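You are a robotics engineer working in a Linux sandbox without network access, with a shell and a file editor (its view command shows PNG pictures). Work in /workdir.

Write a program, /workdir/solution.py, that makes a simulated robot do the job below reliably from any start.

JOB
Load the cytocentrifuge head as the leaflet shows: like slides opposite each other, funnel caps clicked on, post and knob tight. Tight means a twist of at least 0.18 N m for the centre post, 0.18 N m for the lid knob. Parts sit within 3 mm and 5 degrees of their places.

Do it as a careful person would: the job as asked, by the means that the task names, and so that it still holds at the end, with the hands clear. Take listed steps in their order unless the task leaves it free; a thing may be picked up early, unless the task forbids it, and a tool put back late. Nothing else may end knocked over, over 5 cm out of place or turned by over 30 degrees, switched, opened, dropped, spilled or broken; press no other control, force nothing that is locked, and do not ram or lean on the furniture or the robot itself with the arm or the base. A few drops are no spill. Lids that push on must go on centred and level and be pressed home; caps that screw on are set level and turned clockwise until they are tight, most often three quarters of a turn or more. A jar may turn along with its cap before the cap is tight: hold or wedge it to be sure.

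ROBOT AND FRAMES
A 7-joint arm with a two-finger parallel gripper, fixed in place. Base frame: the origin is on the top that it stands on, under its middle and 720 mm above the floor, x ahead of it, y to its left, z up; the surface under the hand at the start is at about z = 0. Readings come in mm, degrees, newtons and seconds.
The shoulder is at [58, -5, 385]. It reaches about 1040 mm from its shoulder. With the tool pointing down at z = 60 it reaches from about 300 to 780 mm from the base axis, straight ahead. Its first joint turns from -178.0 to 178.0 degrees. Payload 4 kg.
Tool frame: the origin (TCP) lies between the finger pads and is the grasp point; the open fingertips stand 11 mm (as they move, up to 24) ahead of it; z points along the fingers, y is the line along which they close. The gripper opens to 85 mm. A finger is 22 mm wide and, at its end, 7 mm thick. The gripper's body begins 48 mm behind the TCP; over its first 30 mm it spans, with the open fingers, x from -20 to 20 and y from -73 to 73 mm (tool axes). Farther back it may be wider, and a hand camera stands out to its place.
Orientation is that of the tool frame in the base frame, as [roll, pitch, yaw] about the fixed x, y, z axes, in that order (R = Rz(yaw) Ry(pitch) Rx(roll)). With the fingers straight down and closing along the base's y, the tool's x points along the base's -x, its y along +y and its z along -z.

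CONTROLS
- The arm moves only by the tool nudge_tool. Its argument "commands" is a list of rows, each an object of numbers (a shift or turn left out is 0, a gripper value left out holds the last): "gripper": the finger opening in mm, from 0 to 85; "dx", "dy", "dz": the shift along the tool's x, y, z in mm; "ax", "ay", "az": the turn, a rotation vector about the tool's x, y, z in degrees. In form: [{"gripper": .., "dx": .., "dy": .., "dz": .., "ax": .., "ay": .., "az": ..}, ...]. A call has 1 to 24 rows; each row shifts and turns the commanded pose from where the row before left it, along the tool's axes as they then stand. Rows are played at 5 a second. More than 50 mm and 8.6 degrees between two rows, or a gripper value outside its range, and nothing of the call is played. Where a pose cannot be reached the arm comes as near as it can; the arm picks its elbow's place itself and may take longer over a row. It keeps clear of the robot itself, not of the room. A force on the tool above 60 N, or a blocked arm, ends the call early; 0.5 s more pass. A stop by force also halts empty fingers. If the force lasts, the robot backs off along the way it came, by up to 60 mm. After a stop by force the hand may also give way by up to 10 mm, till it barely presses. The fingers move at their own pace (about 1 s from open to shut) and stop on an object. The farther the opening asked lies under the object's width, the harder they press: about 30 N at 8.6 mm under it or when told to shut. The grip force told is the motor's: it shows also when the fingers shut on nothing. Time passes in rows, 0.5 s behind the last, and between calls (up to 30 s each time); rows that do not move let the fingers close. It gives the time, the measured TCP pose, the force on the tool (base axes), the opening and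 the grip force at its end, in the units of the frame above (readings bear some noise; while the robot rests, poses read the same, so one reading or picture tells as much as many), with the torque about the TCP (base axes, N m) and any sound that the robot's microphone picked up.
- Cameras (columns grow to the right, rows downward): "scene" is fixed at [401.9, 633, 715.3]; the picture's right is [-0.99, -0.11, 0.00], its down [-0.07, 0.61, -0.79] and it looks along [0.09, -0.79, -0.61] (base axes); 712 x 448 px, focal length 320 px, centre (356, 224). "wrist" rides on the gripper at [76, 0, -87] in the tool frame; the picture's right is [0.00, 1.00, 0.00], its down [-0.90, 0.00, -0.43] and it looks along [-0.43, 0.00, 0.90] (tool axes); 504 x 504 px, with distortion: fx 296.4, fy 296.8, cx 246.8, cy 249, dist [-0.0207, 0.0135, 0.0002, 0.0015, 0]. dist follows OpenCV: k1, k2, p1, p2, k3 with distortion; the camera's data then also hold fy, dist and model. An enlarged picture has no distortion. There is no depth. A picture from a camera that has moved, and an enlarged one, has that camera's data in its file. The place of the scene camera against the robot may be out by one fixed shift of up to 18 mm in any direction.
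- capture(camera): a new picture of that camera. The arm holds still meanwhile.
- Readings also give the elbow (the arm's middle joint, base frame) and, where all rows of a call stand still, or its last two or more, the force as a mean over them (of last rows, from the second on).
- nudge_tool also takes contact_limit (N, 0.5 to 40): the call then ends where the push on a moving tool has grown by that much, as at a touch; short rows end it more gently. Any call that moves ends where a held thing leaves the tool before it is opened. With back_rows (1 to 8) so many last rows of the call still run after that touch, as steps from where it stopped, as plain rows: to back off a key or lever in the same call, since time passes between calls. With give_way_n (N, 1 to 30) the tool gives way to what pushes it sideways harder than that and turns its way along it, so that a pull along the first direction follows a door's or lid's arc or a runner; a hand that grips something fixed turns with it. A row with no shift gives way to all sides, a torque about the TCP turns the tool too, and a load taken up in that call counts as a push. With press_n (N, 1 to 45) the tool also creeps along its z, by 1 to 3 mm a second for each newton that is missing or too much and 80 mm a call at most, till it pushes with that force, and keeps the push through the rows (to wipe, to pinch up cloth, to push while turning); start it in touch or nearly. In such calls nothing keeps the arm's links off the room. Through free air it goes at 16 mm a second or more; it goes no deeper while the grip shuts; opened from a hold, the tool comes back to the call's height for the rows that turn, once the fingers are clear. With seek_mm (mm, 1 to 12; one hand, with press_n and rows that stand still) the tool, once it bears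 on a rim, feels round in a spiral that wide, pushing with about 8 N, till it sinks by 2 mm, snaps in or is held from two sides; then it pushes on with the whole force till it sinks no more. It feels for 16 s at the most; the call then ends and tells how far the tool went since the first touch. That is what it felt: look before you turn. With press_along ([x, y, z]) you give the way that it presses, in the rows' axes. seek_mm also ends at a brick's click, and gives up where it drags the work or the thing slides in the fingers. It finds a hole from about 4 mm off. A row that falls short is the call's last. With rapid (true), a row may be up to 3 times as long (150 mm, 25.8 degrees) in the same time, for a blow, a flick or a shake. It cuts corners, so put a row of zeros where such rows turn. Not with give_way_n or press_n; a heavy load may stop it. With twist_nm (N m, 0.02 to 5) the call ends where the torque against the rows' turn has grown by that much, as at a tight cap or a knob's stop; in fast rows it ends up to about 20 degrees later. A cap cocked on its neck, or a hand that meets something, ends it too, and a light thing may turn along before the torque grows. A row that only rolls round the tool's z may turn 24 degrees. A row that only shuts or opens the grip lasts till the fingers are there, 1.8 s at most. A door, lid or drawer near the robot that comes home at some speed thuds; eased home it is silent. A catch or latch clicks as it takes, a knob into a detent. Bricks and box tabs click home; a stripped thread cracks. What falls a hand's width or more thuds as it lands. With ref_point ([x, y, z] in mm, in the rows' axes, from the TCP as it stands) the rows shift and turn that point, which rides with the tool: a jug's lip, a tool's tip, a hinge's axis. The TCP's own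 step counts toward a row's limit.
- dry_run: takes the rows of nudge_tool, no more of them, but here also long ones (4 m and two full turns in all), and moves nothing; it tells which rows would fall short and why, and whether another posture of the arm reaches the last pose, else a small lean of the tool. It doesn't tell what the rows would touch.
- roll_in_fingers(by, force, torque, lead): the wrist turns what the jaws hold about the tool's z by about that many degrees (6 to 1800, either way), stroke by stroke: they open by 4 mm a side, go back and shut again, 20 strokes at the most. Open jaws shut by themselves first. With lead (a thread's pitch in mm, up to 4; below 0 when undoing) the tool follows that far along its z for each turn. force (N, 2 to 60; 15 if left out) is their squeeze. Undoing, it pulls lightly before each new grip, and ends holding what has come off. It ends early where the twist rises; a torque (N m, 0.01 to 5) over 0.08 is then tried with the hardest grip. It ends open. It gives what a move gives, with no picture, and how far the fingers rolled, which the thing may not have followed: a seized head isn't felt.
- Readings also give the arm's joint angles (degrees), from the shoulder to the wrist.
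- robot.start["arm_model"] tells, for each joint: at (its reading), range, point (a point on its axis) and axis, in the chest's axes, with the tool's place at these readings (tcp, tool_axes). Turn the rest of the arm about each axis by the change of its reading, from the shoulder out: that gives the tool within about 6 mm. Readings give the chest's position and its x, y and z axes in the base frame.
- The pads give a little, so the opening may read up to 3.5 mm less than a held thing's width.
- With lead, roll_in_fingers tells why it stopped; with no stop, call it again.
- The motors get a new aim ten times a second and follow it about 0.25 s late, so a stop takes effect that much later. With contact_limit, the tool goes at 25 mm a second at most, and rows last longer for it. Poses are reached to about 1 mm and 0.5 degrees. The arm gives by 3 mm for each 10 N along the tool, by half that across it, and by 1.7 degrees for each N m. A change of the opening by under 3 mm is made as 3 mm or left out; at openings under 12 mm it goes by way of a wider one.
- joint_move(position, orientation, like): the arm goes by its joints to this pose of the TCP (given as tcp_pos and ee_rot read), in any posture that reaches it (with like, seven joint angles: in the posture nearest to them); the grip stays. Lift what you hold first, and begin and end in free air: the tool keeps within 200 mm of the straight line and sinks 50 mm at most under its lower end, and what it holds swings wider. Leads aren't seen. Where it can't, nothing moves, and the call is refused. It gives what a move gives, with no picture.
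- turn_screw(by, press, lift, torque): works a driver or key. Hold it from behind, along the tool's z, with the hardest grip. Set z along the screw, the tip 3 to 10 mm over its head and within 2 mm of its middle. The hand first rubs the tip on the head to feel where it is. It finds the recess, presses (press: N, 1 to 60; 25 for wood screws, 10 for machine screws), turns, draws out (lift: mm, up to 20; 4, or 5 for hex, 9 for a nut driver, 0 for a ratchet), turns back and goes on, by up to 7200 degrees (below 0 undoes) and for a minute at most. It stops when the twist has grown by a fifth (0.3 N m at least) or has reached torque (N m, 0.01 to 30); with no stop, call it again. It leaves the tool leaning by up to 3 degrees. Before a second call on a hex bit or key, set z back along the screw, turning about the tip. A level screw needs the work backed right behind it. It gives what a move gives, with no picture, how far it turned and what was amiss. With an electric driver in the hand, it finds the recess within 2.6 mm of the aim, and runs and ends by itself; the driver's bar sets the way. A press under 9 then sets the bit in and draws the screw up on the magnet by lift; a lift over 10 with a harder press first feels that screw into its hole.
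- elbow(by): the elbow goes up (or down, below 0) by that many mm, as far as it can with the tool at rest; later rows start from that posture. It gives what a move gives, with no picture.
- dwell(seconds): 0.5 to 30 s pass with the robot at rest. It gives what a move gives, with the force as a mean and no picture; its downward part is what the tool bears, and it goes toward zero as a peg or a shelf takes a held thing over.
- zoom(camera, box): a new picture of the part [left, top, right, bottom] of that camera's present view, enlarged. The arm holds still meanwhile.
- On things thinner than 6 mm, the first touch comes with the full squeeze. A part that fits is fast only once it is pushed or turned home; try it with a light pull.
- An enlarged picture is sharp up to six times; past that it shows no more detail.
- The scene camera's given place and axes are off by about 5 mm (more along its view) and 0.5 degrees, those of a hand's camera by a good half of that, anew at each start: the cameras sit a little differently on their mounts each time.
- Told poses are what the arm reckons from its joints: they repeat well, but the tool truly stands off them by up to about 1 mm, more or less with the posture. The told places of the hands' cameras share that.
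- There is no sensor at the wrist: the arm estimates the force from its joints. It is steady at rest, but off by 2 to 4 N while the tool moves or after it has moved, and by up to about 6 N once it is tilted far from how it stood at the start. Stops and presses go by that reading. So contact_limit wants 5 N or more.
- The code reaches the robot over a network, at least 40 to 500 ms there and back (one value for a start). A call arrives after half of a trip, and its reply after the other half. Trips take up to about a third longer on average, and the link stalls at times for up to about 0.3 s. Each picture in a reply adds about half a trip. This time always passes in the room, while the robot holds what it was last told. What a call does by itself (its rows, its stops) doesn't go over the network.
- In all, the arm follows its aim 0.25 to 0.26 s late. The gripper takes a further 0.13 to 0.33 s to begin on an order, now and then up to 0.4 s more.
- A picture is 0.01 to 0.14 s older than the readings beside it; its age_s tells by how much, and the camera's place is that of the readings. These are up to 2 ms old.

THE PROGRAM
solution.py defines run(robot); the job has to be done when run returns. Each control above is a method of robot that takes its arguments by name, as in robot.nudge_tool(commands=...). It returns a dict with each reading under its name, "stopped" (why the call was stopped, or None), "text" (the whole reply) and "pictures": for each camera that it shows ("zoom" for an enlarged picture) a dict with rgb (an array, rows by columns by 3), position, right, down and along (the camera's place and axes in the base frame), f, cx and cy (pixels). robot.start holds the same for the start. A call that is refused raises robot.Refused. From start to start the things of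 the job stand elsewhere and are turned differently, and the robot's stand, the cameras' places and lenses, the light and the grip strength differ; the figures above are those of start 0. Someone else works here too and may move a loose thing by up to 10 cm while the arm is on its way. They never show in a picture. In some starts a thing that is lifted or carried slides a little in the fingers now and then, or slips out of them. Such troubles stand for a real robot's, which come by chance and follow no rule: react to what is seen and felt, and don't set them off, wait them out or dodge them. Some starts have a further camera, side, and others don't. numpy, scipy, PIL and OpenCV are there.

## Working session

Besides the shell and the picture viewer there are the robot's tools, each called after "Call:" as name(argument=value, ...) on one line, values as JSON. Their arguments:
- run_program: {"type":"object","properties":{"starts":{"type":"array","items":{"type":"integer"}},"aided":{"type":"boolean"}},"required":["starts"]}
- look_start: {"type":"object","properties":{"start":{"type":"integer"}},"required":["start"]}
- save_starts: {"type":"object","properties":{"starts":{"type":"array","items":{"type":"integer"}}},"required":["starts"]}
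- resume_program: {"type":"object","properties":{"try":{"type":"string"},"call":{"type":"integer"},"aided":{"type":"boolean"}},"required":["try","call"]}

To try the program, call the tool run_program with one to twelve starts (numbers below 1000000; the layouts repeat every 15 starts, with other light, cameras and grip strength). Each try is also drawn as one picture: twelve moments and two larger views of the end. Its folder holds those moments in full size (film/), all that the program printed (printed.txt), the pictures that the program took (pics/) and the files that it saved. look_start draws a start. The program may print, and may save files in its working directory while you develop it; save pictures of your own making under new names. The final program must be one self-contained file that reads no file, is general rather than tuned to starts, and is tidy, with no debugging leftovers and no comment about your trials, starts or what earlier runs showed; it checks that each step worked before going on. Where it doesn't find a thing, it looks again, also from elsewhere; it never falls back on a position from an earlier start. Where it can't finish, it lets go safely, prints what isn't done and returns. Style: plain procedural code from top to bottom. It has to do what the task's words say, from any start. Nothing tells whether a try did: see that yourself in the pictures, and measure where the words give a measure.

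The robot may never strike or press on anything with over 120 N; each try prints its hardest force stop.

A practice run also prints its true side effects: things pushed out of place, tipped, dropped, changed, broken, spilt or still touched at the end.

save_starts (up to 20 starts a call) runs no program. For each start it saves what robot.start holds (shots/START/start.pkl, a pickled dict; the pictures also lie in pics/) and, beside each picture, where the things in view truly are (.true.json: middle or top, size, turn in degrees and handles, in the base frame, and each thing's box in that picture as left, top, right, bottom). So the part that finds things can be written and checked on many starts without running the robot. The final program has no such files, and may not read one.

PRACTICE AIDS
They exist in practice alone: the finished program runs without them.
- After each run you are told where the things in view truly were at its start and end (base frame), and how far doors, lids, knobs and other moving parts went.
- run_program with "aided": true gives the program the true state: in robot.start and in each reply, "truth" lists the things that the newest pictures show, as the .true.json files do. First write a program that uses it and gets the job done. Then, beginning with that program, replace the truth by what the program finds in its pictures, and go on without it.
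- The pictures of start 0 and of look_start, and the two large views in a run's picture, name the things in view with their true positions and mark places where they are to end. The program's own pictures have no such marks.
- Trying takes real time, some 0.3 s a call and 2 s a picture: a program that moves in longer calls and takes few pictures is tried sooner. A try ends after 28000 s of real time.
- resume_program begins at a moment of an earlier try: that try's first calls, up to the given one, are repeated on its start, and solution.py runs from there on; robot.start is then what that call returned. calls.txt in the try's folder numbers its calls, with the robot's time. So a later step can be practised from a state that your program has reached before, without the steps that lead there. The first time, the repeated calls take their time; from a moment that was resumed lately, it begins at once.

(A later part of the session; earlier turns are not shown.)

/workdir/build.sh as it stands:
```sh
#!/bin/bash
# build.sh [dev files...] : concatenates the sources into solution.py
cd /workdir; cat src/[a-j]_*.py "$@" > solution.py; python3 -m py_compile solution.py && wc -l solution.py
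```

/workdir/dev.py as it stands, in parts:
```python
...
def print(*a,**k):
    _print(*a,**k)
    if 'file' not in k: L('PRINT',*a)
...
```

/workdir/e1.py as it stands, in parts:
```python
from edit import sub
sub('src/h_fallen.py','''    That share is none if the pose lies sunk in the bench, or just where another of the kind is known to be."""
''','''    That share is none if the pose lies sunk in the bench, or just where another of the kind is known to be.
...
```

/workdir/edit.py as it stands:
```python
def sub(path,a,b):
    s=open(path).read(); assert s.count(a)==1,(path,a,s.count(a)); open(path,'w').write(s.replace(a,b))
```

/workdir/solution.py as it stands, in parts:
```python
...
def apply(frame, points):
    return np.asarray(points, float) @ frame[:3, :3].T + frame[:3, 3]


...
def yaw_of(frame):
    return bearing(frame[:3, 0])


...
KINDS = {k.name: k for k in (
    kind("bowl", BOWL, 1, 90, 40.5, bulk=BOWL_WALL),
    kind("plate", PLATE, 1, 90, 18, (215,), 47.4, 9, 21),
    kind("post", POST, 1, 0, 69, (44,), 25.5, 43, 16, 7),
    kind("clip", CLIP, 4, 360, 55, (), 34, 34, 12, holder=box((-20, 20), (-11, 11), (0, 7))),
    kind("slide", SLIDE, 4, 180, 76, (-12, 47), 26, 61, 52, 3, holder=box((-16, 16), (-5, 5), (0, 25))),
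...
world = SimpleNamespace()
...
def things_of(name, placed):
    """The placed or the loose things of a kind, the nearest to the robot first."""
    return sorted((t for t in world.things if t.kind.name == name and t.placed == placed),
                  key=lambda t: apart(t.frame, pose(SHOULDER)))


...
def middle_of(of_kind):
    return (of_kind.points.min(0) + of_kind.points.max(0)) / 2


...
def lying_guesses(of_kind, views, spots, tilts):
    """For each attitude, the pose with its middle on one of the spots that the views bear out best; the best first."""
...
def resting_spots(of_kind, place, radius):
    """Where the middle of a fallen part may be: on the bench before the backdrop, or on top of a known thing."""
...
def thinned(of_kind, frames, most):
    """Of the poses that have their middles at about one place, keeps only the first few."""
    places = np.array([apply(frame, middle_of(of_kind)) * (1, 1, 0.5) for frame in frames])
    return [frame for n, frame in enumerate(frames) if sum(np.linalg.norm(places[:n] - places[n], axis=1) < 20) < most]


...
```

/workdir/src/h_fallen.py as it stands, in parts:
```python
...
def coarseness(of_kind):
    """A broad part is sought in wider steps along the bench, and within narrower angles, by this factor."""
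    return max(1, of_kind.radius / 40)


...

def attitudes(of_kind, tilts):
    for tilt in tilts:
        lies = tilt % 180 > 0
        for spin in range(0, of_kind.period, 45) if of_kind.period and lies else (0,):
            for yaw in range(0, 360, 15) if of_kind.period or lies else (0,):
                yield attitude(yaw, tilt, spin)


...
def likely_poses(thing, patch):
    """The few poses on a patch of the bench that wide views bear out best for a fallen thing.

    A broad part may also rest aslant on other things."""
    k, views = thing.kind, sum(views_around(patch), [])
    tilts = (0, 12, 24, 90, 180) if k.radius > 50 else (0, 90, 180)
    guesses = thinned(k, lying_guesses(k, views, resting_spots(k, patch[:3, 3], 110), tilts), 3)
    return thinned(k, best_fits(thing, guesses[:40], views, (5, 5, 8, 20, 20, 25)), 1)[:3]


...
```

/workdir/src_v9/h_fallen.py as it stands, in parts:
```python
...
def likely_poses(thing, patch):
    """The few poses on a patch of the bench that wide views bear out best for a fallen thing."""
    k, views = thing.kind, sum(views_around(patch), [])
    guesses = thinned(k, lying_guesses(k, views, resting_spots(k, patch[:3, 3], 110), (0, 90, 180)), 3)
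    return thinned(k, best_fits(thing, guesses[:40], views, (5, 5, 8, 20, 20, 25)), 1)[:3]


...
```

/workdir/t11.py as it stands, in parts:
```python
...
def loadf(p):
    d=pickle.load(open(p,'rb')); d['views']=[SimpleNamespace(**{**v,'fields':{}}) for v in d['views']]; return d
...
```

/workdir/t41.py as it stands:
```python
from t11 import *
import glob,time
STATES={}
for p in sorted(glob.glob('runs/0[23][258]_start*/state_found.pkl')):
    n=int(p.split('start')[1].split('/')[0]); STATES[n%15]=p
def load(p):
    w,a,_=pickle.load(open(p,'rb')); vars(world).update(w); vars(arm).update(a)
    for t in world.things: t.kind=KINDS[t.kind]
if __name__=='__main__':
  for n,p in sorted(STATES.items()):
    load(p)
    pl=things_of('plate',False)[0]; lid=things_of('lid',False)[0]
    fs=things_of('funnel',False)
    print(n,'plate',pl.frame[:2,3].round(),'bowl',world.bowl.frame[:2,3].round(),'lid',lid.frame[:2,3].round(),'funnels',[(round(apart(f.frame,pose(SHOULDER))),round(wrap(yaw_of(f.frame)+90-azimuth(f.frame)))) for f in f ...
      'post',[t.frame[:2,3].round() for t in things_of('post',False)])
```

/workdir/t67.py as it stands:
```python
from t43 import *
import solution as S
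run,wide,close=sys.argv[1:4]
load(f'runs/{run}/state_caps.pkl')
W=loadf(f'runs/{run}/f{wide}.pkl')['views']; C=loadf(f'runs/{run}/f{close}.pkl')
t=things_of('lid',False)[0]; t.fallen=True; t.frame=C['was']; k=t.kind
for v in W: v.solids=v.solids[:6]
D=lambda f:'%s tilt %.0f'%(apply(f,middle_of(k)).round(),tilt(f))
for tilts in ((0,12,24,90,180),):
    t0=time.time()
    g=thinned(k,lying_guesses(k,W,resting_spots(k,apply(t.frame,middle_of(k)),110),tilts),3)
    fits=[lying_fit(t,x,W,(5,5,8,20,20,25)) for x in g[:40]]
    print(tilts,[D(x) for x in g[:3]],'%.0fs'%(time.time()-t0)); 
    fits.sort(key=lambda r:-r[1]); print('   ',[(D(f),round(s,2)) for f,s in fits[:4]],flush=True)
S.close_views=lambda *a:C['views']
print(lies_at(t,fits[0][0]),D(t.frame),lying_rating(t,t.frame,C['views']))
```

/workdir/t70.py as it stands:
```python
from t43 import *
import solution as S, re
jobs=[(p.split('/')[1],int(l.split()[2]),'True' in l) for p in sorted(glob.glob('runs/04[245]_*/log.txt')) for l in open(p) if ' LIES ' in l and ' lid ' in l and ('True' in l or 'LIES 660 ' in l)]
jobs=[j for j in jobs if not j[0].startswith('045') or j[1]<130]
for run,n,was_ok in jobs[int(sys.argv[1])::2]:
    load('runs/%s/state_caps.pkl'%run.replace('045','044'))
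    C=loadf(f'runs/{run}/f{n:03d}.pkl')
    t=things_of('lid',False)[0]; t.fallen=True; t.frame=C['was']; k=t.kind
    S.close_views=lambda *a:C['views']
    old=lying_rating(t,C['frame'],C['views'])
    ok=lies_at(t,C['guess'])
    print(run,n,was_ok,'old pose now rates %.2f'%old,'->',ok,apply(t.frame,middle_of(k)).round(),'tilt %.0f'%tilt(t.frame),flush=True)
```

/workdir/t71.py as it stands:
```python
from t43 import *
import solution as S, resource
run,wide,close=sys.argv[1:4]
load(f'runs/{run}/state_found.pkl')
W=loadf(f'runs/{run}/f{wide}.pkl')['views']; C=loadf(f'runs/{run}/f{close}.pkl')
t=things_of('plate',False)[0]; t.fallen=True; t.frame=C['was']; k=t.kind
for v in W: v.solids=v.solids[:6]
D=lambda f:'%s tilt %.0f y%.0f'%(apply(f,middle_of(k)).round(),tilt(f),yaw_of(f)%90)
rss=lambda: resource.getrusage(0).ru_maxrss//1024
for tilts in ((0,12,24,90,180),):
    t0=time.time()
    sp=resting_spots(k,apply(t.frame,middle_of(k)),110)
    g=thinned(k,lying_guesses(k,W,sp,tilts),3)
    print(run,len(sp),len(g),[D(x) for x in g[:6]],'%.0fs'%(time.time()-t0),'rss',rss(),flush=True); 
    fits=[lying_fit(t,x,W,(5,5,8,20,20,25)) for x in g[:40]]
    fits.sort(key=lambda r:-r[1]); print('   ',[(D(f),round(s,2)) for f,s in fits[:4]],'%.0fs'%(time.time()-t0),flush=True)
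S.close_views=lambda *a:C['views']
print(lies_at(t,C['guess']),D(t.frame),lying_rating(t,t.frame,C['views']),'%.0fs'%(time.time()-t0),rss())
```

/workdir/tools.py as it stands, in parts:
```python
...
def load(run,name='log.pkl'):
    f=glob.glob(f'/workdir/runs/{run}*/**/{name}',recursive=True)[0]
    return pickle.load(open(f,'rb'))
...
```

```bash
cd /workdir && export OMP_NUM_THREADS=1 && python3 - <<'E'
from edit import sub
p='src/h_fallen.py'
sub(p,'''def attitudes(of_kind, tilts):
    for tilt in tilts:
''','''def attitudes(of_kind, tilts):
    """Ways for a part to lie at these tilts. A broad part may also rest aslant on other things."""
    for tilt in (*tilts, 12, 24) if coarseness(of_kind) > 1 else tilts:
''')
sub(p,'''    """The few poses on a patch of the bench that wide views bear out best for a fallen thing.

    A broad part may also rest aslant on other things."""
''','''    """The few poses on a patch of the bench that wide views bear out best for a fallen thing."""
''')
sub(p,'''    tilts = (0, 12, 24, 90, 180) if k.radius > 50 else (0, 90, 180)
''','')
sub(p,"110), tilts), 3)","110), (0, 90, 180)), 3)")
E
./build.sh; sed -i 's/((0,12,24,90,180),)/((0,90,180),)/' t67.py t71.py
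(python3 t67.py 044_start61 596 660; python3 t67.py 044_start71 823 890; python3 t70.py 0) > o1.txt 2>&1 & (python3 t67.py 044_start73 497 564;  python3 t67.py 046_start62 585 648; python3 t70.py 1) > o2.txt 2>&1; wait; cat o1.txt o2.txt
```

```text
1873 solution.py
(0, 90, 180) ['[642.  45. 100.] tilt 24', '[633.  45. 100.] tilt 24', '[642.  37.  90.] tilt 12'] 14s
    [('[639.  48. 107.] tilt 25', 0.86), ('[639.  48. 107.] tilt 25', 0.86), ('[646.  32.  91.] tilt 4', 0.53), ('[648.  22.  78.] tilt 4', 0.52)]
True [639.  48. 108.] tilt 25 0.9567556253270539
(0, 90, 180) ['[629. -99.  70.] tilt 12', '[629. -99.  70.] tilt 12', '[629. -99.  70.] tilt 12'] 14s
    [('[633. -98.  77.] tilt 13', 0.87), ('[633. -98.  77.] tilt 14', 0.87), ('[633. -97.  78.] tilt 14', 0.85), ('[621. -84.  73.] tilt 4', 0.51)]
True [633. -97.  79.] tilt 14 0.9894813119755912
042_start88 358 True old pose now rates 0.94 -> True [ 720. -315.   56.] tilt 0
044_start71 890 True old pose now rates 0.90 -> True [633. -97.  79.] tilt 14
044_start73 564 True old pose now rates 0.80 -> True [527. -30.  84.] tilt 1
045_start61 61 True old pose now rates 0.47 -> False [642.  29. 217.] tilt 0
045_start61 126 True old pose now rates 0.51 -> False [643.  28.  77.] tilt 0
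(0, 90, 180) ['[526. -31.  60.] tilt 180', '[526. -31.  70.] tilt 0', '[543. -31. 140.] tilt 12'] 17s
    [('[527. -31.  82.] tilt 1', 0.73), ('[ 595. -108.   90.] tilt 95', 0.55), ('[608. -98. 114.] tilt 91', 0.54), ('[519. -52.  89.] tilt 18', 0.5)]
True [527. -30.  84.] tilt 1 0.857685861760735
(0, 90, 180) ['[ 656. -210.   60.] tilt 0', '[ 656. -218.   90.] tilt 12', '[ 639. -227.  100.] tilt 24'] 11s
    [('[ 656. -215.   57.] tilt 2', 0.8), ('[ 615. -266.   89.] tilt 99', 0.47), ('[ 605. -120.  121.] tilt 85', 0.47), ('[ 553. -184.   86.] tilt 93', 0.45)]
True [ 657. -215.   58.] tilt 2 0.9979709129139653
044_start61 660 False old pose now rates 0.25 -> False [642.  29. 217.] tilt 0
044_start71 918 True old pose now rates 0.99 -> True [ 796. -290.   56.] tilt 0
044_start73 592 True old pose now rates 1.00 -> True [ 723. -317.   55.] tilt 0
045_start61 94 True old pose now rates 0.54 -> True [643.  28.  83.] tilt 0
```

```bash
cd /workdir && export OMP_NUM_THREADS=1 && for kd in clip funnel; do grep -l "PATCH" runs/04[246]_*/log.txt | while read f; do awk -v f=$f -v k=$kd '$0~"the "k" has slipped"{on=1} on&&/FIT/&&$0~" "k" "&&!w{w=$3} on&&/LIES/&&$0~" "k" "{print f,w,$0; exit}' $f; done; done | cut -c1-200; cat exp11.py | head -8
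```

```text
runs/044_start71/log.txt 221 188 LIES 302 clip [506.  46.  50.] True [506.  46.  51.] tilt12 up[ 0.   -0.2   0.98] low20.5 0.87
runs/044_start79/log.txt 40 140 LIES 116 clip [647.  73.  36.] True [648.  74.  33.] tilt0 up[ 0. -0.  1.] low4.4 0.75
runs/044_start61/log.txt 112 299 LIES 187 funnel [794. -41.  28.] True [794. -41.  26.] tilt82 up[-0.99 -0.    0.13] low8.3 0.96
runs/044_start66/log.txt 75 247 LIES 142 funnel [ 895. -277.   18.] True [ 895. -277.   19.] tilt90 up[ 1.   -0.08  0.01] low4.2 0.73
runs/044_start71/log.txt 422 424 LIES 490 funnel [694. -47.  12.] True [694. -47.  10.] tilt81 up[-0.87  0.46  0.16] low-0.9 0.81
runs/044_start73/log.txt 95 291 LIES 170 funnel [573. -21.  54.] True [573. -21.  51.] tilt160 up[ 0.32  0.12 -0.94] low15.3 0.78
runs/044_start87/log.txt 107 312 LIES 176 funnel [ 821. -109.   21.] True [ 821. -109.   21.] tilt79 up[-0.55  0.81  0.2 ] low7.5 0.75
runs/046_start62/log.txt 211 321 LIES 286 funnel [ 828. -103.   21.] True [ 828. -102.   18.] tilt80 up[-0.95  0.25  0.17] low3.0 0.92
runs/046_start66/log.txt 223 360 LIES 298 funnel [ 844. -222.   20.] True [ 844. -221.   17.] tilt81 up[-0.49  0.86  0.15] low4.8 0.84

# ======== experiment: the whole job, letting go of some parts in mid-carry and losing track of the head
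DROP=SimpleNamespace(rng=None,left=None,count=0)
CHANCE=dict(clip=0.08,funnel=0.3,knob=0.4,post=0.1,cap=0.1,plate=0.1,lid=0.2,slide=0)
_play,_take2=play,take
def take(thing,grasp):
    DROP.left=None
    if not thing.placed and not getattr(thing,'dropped',0) and DROP.rng.random()<CHANCE[thing.kind.name]:
```

```bash
cd /workdir && export OMP_NUM_THREADS=1 && cat > t72.py <<'E'
from t43 import *
import solution as S, resource
run,wide,close,name=sys.argv[1:5]
load(f'runs/{run}/state_found.pkl')
W=loadf(f'runs/{run}/f{wide}.pkl')['views']; C=loadf(f'runs/{run}/f{close}.pkl')
t=things_of(name,False)[0]; t.fallen=True; t.frame=C['was']; k=t.kind; t.home=C['home']
world.things=[t]+[SimpleNamespace(kind=KINDS[n],frame=f,home=h,placed=p,fallen=False) for n,f,h,p in C['things']]
for v in W: v.solids=v.solids[:6]
D=lambda f:'%s tilt %.0f y%.0f'%(apply(f,middle_of(k)).round(),tilt(f),yaw_of(f)%90)
rss=lambda: resource.getrusage(0).ru_maxrss//1024
t0=time.time()
sp=resting_spots(k,apply(t.frame,middle_of(k)),110)
g=thinned(k,lying_guesses(k,W,sp,(0,90,180)),3)
print(run,len(sp),len(g),[D(x) for x in g[:6]],'%.0fs'%(time.time()-t0),'rss',rss(),flush=True); 
E
python3 t72.py 044_start71 221 302 clip & python3 t72.py 044_start73 095 170 funnel; wait
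```

```text
044_start71 20530 75 ['[522. 149.  20.] tilt 90 y90', '[518. 145.  20.] tilt 90 y90', '[606.  65.  20.] tilt 90 y15', '[616.  58.  20.] tilt 90 y0', '[606.  65.  20.] tilt 90 y15', '[504. 131.  20.] tilt 90 y15'] 22s rss 221
044_start73 27840 84 ['[ 605. -147.   10.] tilt 90 y0', '[ 598. -151.   10.] tilt 90 y0', '[ 605. -147.   10.] tilt 90 y75', '[594.  17.  20.] tilt 90 y75', '[ 587. -158.   10.] tilt 90 y75', '[591.   7.  30.] tilt 180 y30'] 34s rss 276
```

```bash
cd /workdir && sed -i 's/^CHANCE=.*/CHANCE=dict(clip=0.0,funnel=0.0,knob=0.0,post=0.0,cap=0.0,plate=1,lid=1,slide=0)/' exp13.py && ./build.sh dev.py exp13.py && python3 -c "import solution; print('ok')" && rm -f log.txt; df -h /workdir | tail -1
```

```text
2020 solution.py
ok
/dev/vda        252G   33G   49G  40% /
```

Call:
run_program(starts=[61,63,64,69,72,85], aided=true)

```text
start 61: the program ran to its end; ended at 1315 s after 549 calls; force stops 0; side effects: none; picture: runs/047_start61/film.png
truly, at the start (base frame, mm): rotor bowl middle [556.0, -9.0, 26.0], turned 140.0 degrees; carrier plate middle [357.0, 124.0, 16.0], turned 136.0 degrees; slide clip middle [532.0, 218.0, 33.0], turned 136.0 degrees; cell slide middle [489.0, 174.0, 42.0], turned 136.0 degrees; sample funnel middle [934.0, -197.0, 37.0], turned 132.0 degrees; slide clip middle [482.0, 267.0, 33.0], turned 136.0 degrees; cell slide middle [389.0, 271.0, 42.0], turned 136.0 degrees; sample funnel middle [887.0, -145.0, 37.0], turned 132.0 degrees; slide clip middle [432.0, 316.0, 33.0], turned 136.0 degrees; cell slide middle [439.0, 223.0, 42.0], turned 136.0 degrees; sample funnel middle [840.0, -94.0, 37.0], turned 132.0 degrees; slide clip middle [382.0, 365.0, 33.0], turned 136.0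 degrees; cell slide middle [339.0, 320.0, 42.0], turned 136.0 degrees; sample funnel middle [793.0, -42.0, 37.0], turned 132.0 degrees; rotor lid middle [754.0, -273.0, 52.0], turned 132.0 degrees; funnel cap middle [724.0, -91.0, 10.0], turned 132.0 degrees
truly, at the end (base frame, mm): rotor bowl middle [557.0, -9.0, 26.0], turned 140.0 degrees; carrier plate middle [557.0, -9.0, 24.0], turned 140.0 degrees; slide clip middle [504.0, 37.0, 47.0], turned 50.0 degrees; cell slide middle [509.0, -66.0, 62.0], turned 140.0 degrees; sample funnel middle [522.0, -51.0, 57.0], turned 140.0 degrees; slide clip middle [512.0, -63.0, 47.0], turned 140.0 degrees; cell slide middle [613.0, -58.0, 62.0], turned -130.0 degrees; sample funnel middle [516.0, 27.0, 57.0], turned 50.0 degrees; slide clip middle [603.0, 44.0, 47.0], turned -40.0 degrees; cell slide middle [606.0, 47.0, 62.0], turned -40.0 degrees; sample funnel middle [593.0, 32.0, 57.0], turned -40.0 degrees; slide clip middle [611.0, -55.0, 47.0], turned -130.0 degrees; cell slide middle [501.0, 40.0, 62.0], turned 50.0 degrees; sample funnel middle [599.0, -44.0, 57.0], turned -130.0 degrees; rotor lid middle [557.0, -10.0, 80.0], turned 149.0 degrees; funnel cap middle [520.0, 23.0, 87.0], turned 105.0 degrees
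the plate has slipped out of the fingers
the lid has slipped out of the fingers
the head is loaded
real 1691 s

start 63: the program ran to its end; ended at 1868 s after 647 calls; force stops 0; side effects: none; picture: runs/047_start63/film.png
truly, at the start (base frame, mm): rotor bowl middle [581.0, 14.0, 26.0], turned 136.0 degrees; carrier plate middle [353.0, 131.0, 16.0], turned 131.0 degrees; slide clip middle [535.0, 212.0, 33.0], turned 131.0 degrees; cell slide middle [488.0, 171.0, 42.0], turned 131.0 degrees; sample funnel middle [937.0, -159.0, 37.0], turned 137.0 degrees; slide clip middle [489.0, 264.0, 33.0], turned 131.0 degrees; cell slide middle [396.0, 276.0, 42.0], turned 131.0 degrees; sample funnel middle [886.0, -112.0, 37.0], turned 137.0 degrees; slide clip middle [442.0, 317.0, 33.0], turned 131.0 degrees; cell slide middle [442.0, 223.0, 42.0], turned 131.0 degrees; sample funnel middle [834.0, -65.0, 37.0], turned 137.0 degrees; slide clip middle [396.0, 369.0, 33.0], turned 131.0 degrees; cell slide middle [349.0, 328.0, 42.0], turned 131.0 degrees; sample funnel middle [783.0, -17.0, 37.0], turned 137.0 degrees; rotor lid middle [765.0, -251.0, 52.0], turned 137.0 degrees; funnel cap middle [718.0, -73.0, 10.0], turned 137.0 degrees
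truly, at the end (base frame, mm): rotor bowl middle [581.0, 14.0, 26.0], turned 136.0 degrees; carrier plate middle [581.0, 14.0, 24.0], turned 135.0 degrees; slide clip middle [532.0, -36.0, 47.0], turned 135.0 degrees; cell slide middle [530.0, -39.0, 62.0], turned 135.0 degrees; sample funnel middle [543.0, 52.0, 57.0], turned 45.0 degrees; slide clip middle [531.0, 64.0, 47.0], turned 45.0 degrees; cell slide middle [529.0, 66.0, 62.0], turned 45.0 degrees; sample funnel middle [544.0, -25.0, 57.0], turned 135.0 degrees; slide clip middle [630.0, 63.0, 47.0], turned -45.0 degrees; cell slide middle [633.0, 65.0, 62.0], turned -45.0 degrees; sample funnel middle [619.0, 52.0, 57.0], turned -45.0 degrees; slide clip middle [631.0, -35.0, 47.0], turned -135.0 degrees; cell slide middle [634.0, -38.0, 62.0], turned -135.0 degrees; sample funnel middle [620.0, -24.0, 57.0], turned -135.0 degrees; rotor lid middle [582.0, 14.0, 80.0], turned 175.0 degrees; funnel cap middle [548.0, -21.0, 87.0], turned -173.0 degrees
the plate has slipped out of the fingers
the funnel does not sit in the fingers as it should
the lid has slipped out of the fingers
the head is loaded
real 2234 s

start 64: the program ran to its end; ended at 1405 s after 523 calls; force stops 0; side effects: none; picture: runs/047_start64/film.png
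truly, at the start (base frame, mm): rotor bowl middle [450.0, -27.0, 26.0], turned 40.0 degrees; carrier plate middle [580.0, 177.0, 16.0], turned 45.0 degrees; slide clip middle [672.0, 0.0, 33.0], turned 45.0 degrees; cell slide middle [628.0, 44.0, 42.0], turned 45.0 degrees; sample funnel middle [288.0, -411.0, 37.0], turned 44.0 degrees; slide clip middle [721.0, 49.0, 33.0], turned 45.0 degrees; cell slide middle [727.0, 143.0, 42.0], turned 45.0 degrees; sample funnel middle [338.0, -362.0, 37.0], turned 44.0 degrees; slide clip middle [771.0, 99.0, 33.0], turned 45.0 degrees; cell slide middle [677.0, 93.0, 42.0], turned 45.0 degrees; sample funnel middle [388.0, -313.0, 37.0], turned 44.0 degrees; slide clip middle [820.0, 148.0, 33.0], turned 45.0 degrees; cell slide middle [776.0, 192.0, 42.0], turned 45.0 degrees; sample funnel middle [438.0, -264.0, 37.0], turned 44.0 degrees; rotor lid middle [205.0, -234.0, 52.0], turned 44.0 degrees; funnel cap middle [386.0, -197.0, 10.0], turned 44.0 degrees
truly, at the end (base frame, mm): rotor bowl middle [450.0, -27.0, 26.0], turned 40.0 degrees; carrier plate middle [450.0, -27.0, 24.0], turned 39.0 degrees; slide clip middle [505.0, 18.0, 47.0], turned -51.0 degrees; cell slide middle [404.0, 31.0, 62.0], turned 40.0 degrees; sample funnel middle [486.0, -68.0, 57.0], turned -141.0 degrees; slide clip middle [495.0, -81.0, 47.0], turned -141.0 degrees; cell slide middle [394.0, -74.0, 62.0], turned 129.0 degrees; sample funnel middle [409.0, -61.0, 57.0], turned 129.0 degrees; slide clip middle [406.0, 28.0, 47.0], turned 40.0 degrees; cell slide middle [498.0, -84.0, 62.0], turned -141.0 degrees; sample funnel middle [417.0, 16.0, 57.0], turned 40.0 degrees; slide clip middle [397.0, -71.0, 47.0], turned 129.0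 degrees; cell slide middle [508.0, 21.0, 62.0], turned -51.0 degrees; sample funnel middle [493.0, 7.0, 57.0], turned -51.0 degrees; rotor lid middle [451.0, -27.0, 80.0], turned 103.0 degrees; funnel cap middle [413.0, -58.0, 87.0], turned 114.0 degrees
the plate has slipped out of the fingers
the lid has slipped out of the fingers
the head is loaded
real 1801 s

start 69: the program ran to its end; ended at 1669 s after 578 calls; force stops 0; side effects: none; picture: runs/047_start69/film.png
truly, at the start (base frame, mm): rotor bowl middle [500.0, -72.0, 26.0], turned 138.0 degrees; carrier plate middle [298.0, 55.0, 16.0], turned 137.0 degrees; slide clip middle [471.0, 154.0, 33.0], turned 137.0 degrees; cell slide middle [429.0, 108.0, 42.0], turned 137.0 degrees; sample funnel middle [865.0, -255.0, 37.0], turned 137.0 degrees; slide clip middle [419.0, 201.0, 33.0], turned 137.0 degrees; cell slide middle [326.0, 203.0, 42.0], turned 137.0 degrees; sample funnel middle [814.0, -208.0, 37.0], turned 137.0 degrees; slide clip middle [368.0, 248.0, 33.0], turned 137.0 degrees; cell slide middle [377.0, 155.0, 42.0], turned 137.0 degrees; sample funnel middle [762.0, -160.0, 37.0], turned 137.0 degrees; slide clip middle [316.0, 296.0, 33.0], turned 137.0 degrees; cell slide middle [274.0, 250.0, 42.0], turned 137.0 degrees; sample funnel middle [711.0, -113.0, 37.0], turned 137.0 degrees; rotor lid middle [693.0, -347.0, 52.0], turned 137.0 degrees; funnel cap middle [647.0, -168.0, 10.0], turned 137.0 degrees
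truly, at the end (base frame, mm): rotor bowl middle [500.0, -72.0, 26.0], turned 138.0 degrees; carrier plate middle [500.0, -72.0, 24.0], turned 138.0 degrees; slide clip middle [448.0, -25.0, 47.0], turned 48.0 degrees; cell slide middle [450.0, -127.0, 62.0], turned 138.0 degrees; sample funnel middle [460.0, -35.0, 57.0], turned 48.0 degrees; slide clip middle [453.0, -124.0, 47.0], turned 138.0 degrees; cell slide middle [554.0, -122.0, 62.0], turned -132.0 degrees; sample funnel middle [537.0, -32.0, 57.0], turned -42.0 degrees; slide clip middle [547.0, -20.0, 47.0], turned -42.0 degrees; cell slide middle [550.0, -17.0, 62.0], turned -42.0 degrees; sample funnel middle [541.0, -108.0, 57.0], turned -132.0 degrees; slide clip middle [552.0, -119.0, 47.0], turned -132.0 degrees; cell slide middle [445.0, -22.0, 62.0], turned 48.0 degrees; sample funnel middle [464.0, -112.0, 57.0], turned 138.0 degrees; rotor lid middle [501.0, -72.0, 80.0], turned 165.0 degrees; funnel cap middle [464.0, -39.0, 87.0], turned 104.0 degrees
the plate has slipped out of the fingers
the lid is not where it was
the lid has slipped out of the fingers
the fingers met something on their way to the lid
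the head is loaded
real 2075 s

start 72: the program ran to its end; ended at 1389 s after 558 calls; force stops 0; side effects: none; picture: runs/047_start72/film.png
truly, at the start (base frame, mm): rotor bowl middle [523.0, -42.0, 26.0], turned 135.0 degrees; carrier plate middle [303.0, 92.0, 16.0], turned 129.0 degrees; slide clip middle [488.0, 164.0, 33.0], turned 129.0 degrees; cell slide middle [440.0, 125.0, 42.0], turned 129.0 degrees; sample funnel middle [899.0, -249.0, 37.0], turned 129.0 degrees; slide clip middle [445.0, 219.0, 33.0], turned 129.0 degrees; cell slide middle [353.0, 234.0, 42.0], turned 129.0 degrees; sample funnel middle [855.0, -194.0, 37.0], turned 129.0 degrees; slide clip middle [401.0, 273.0, 33.0], turned 129.0 degrees; cell slide middle [396.0, 180.0, 42.0], turned 129.0 degrees; sample funnel middle [811.0, -140.0, 37.0], turned 129.0 degrees; slide clip middle [357.0, 328.0, 33.0], turned 129.0 degrees; cell slide middle [309.0, 289.0, 42.0], turned 129.0 degrees; sample funnel middle [767.0, -85.0, 37.0], turned 129.0 degrees; rotor lid middle [715.0, -314.0, 52.0], turned 129.0 degrees; funnel cap middle [695.0, -131.0, 10.0], turned 129.0 degrees
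truly, at the end (base frame, mm): rotor bowl middle [523.0, -42.0, 26.0], turned 135.0 degrees; carrier plate middle [524.0, -42.0, 24.0], turned 135.0 degrees; slide clip middle [474.0, 8.0, 47.0], turned 45.0 degrees; cell slide middle [471.0, -95.0, 62.0], turned 135.0 degrees; sample funnel middle [485.0, -3.0, 57.0], turned 45.0 degrees; slide clip middle [574.0, 7.0, 47.0], turned -45.0 degrees; cell slide middle [471.0, 12.0, 62.0], turned 45.0 degrees; sample funnel middle [563.0, -4.0, 57.0], turned -45.0 degrees; slide clip middle [573.0, -92.0, 47.0], turned -135.0 degrees; cell slide middle [577.0, 10.0, 62.0], turned -45.0 degrees; sample funnel middle [562.0, -80.0, 57.0], turned -135.0 degrees; slide clip middle [473.0, -91.0, 47.0], turned 135.0 degrees; cell slide middle [576.0, -95.0, 62.0], turned -135.0 degrees; sample funnel middle [485.0, -80.0, 57.0], turned 135.0 degrees; rotor lid middle [524.0, -42.0, 80.0], turned -172.0 degrees; funnel cap middle [489.0, -7.0, 87.0], turned 88.0 degrees
the plate has slipped out of the fingers
the lid has slipped out of the fingers
the head is loaded
real 1811 s

start 85: the program ran to its end; ended at 1540 s after 561 calls; force stops 0; side effects: none; picture: runs/047_start85/film.png
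truly, at the start (base frame, mm): rotor bowl middle [518.0, -56.0, 26.0], turned 133.0 degrees; carrier plate middle [318.0, 100.0, 16.0], turned 132.0 degrees; slide clip middle [499.0, 183.0, 33.0], turned 132.0 degrees; cell slide middle [453.0, 142.0, 42.0], turned 132.0 degrees; sample funnel middle [914.0, -231.0, 37.0], turned 136.0 degrees; slide clip middle [452.0, 235.0, 33.0], turned 132.0 degrees; cell slide middle [359.0, 245.0, 42.0], turned 132.0 degrees; sample funnel middle [864.0, -182.0, 37.0], turned 136.0 degrees; slide clip middle [405.0, 287.0, 33.0], turned 132.0 degrees; cell slide middle [406.0, 193.0, 42.0], turned 132.0 degrees; sample funnel middle [814.0, -133.0, 37.0], turned 136.0 degrees; slide clip middle [357.0, 339.0, 33.0], turned 132.0 degrees; cell slide middle [312.0, 297.0, 42.0], turned 132.0 degrees; sample funnel middle [764.0, -84.0, 37.0], turned 136.0 degrees; rotor lid middle [739.0, -317.0, 52.0], turned 136.0 degrees; funnel cap middle [698.0, -138.0, 10.0], turned 136.0 degrees
truly, at the end (base frame, mm): rotor bowl middle [518.0, -56.0, 26.0], turned 133.0 degrees; carrier plate middle [518.0, -56.0, 24.0], turned 133.0 degrees; slide clip middle [471.0, -4.0, 47.0], turned 43.0 degrees; cell slide middle [569.0, -111.0, 62.0], turned -137.0 degrees; sample funnel middle [482.0, -15.0, 57.0], turned 43.0 degrees; slide clip middle [467.0, -103.0, 47.0], turned 132.0 degrees; cell slide middle [464.0, -106.0, 62.0], turned 132.0 degrees; sample funnel middle [479.0, -93.0, 57.0], turned 132.0 degrees; slide clip middle [566.0, -107.0, 47.0], turned -137.0 degrees; cell slide middle [469.0, -1.0, 62.0], turned 43.0 degrees; sample funnel middle [559.0, -19.0, 57.0], turned -47.0 degrees; slide clip middle [570.0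, -8.0, 47.0], turned -47.0 degrees; cell slide middle [574.0, -6.0, 62.0], turned -47.0 degrees; sample funnel middle [556.0, -95.0, 57.0], turned -137.0 degrees; rotor lid middle [519.0, -56.0, 80.0], turned 170.0 degrees; funnel cap middle [486.0, -19.0, 87.0], turned 95.0 degrees
the plate has slipped out of the fingers
the cap is not where it was
the lid has slipped out of the fingers
the head is loaded
real 1890 s
```

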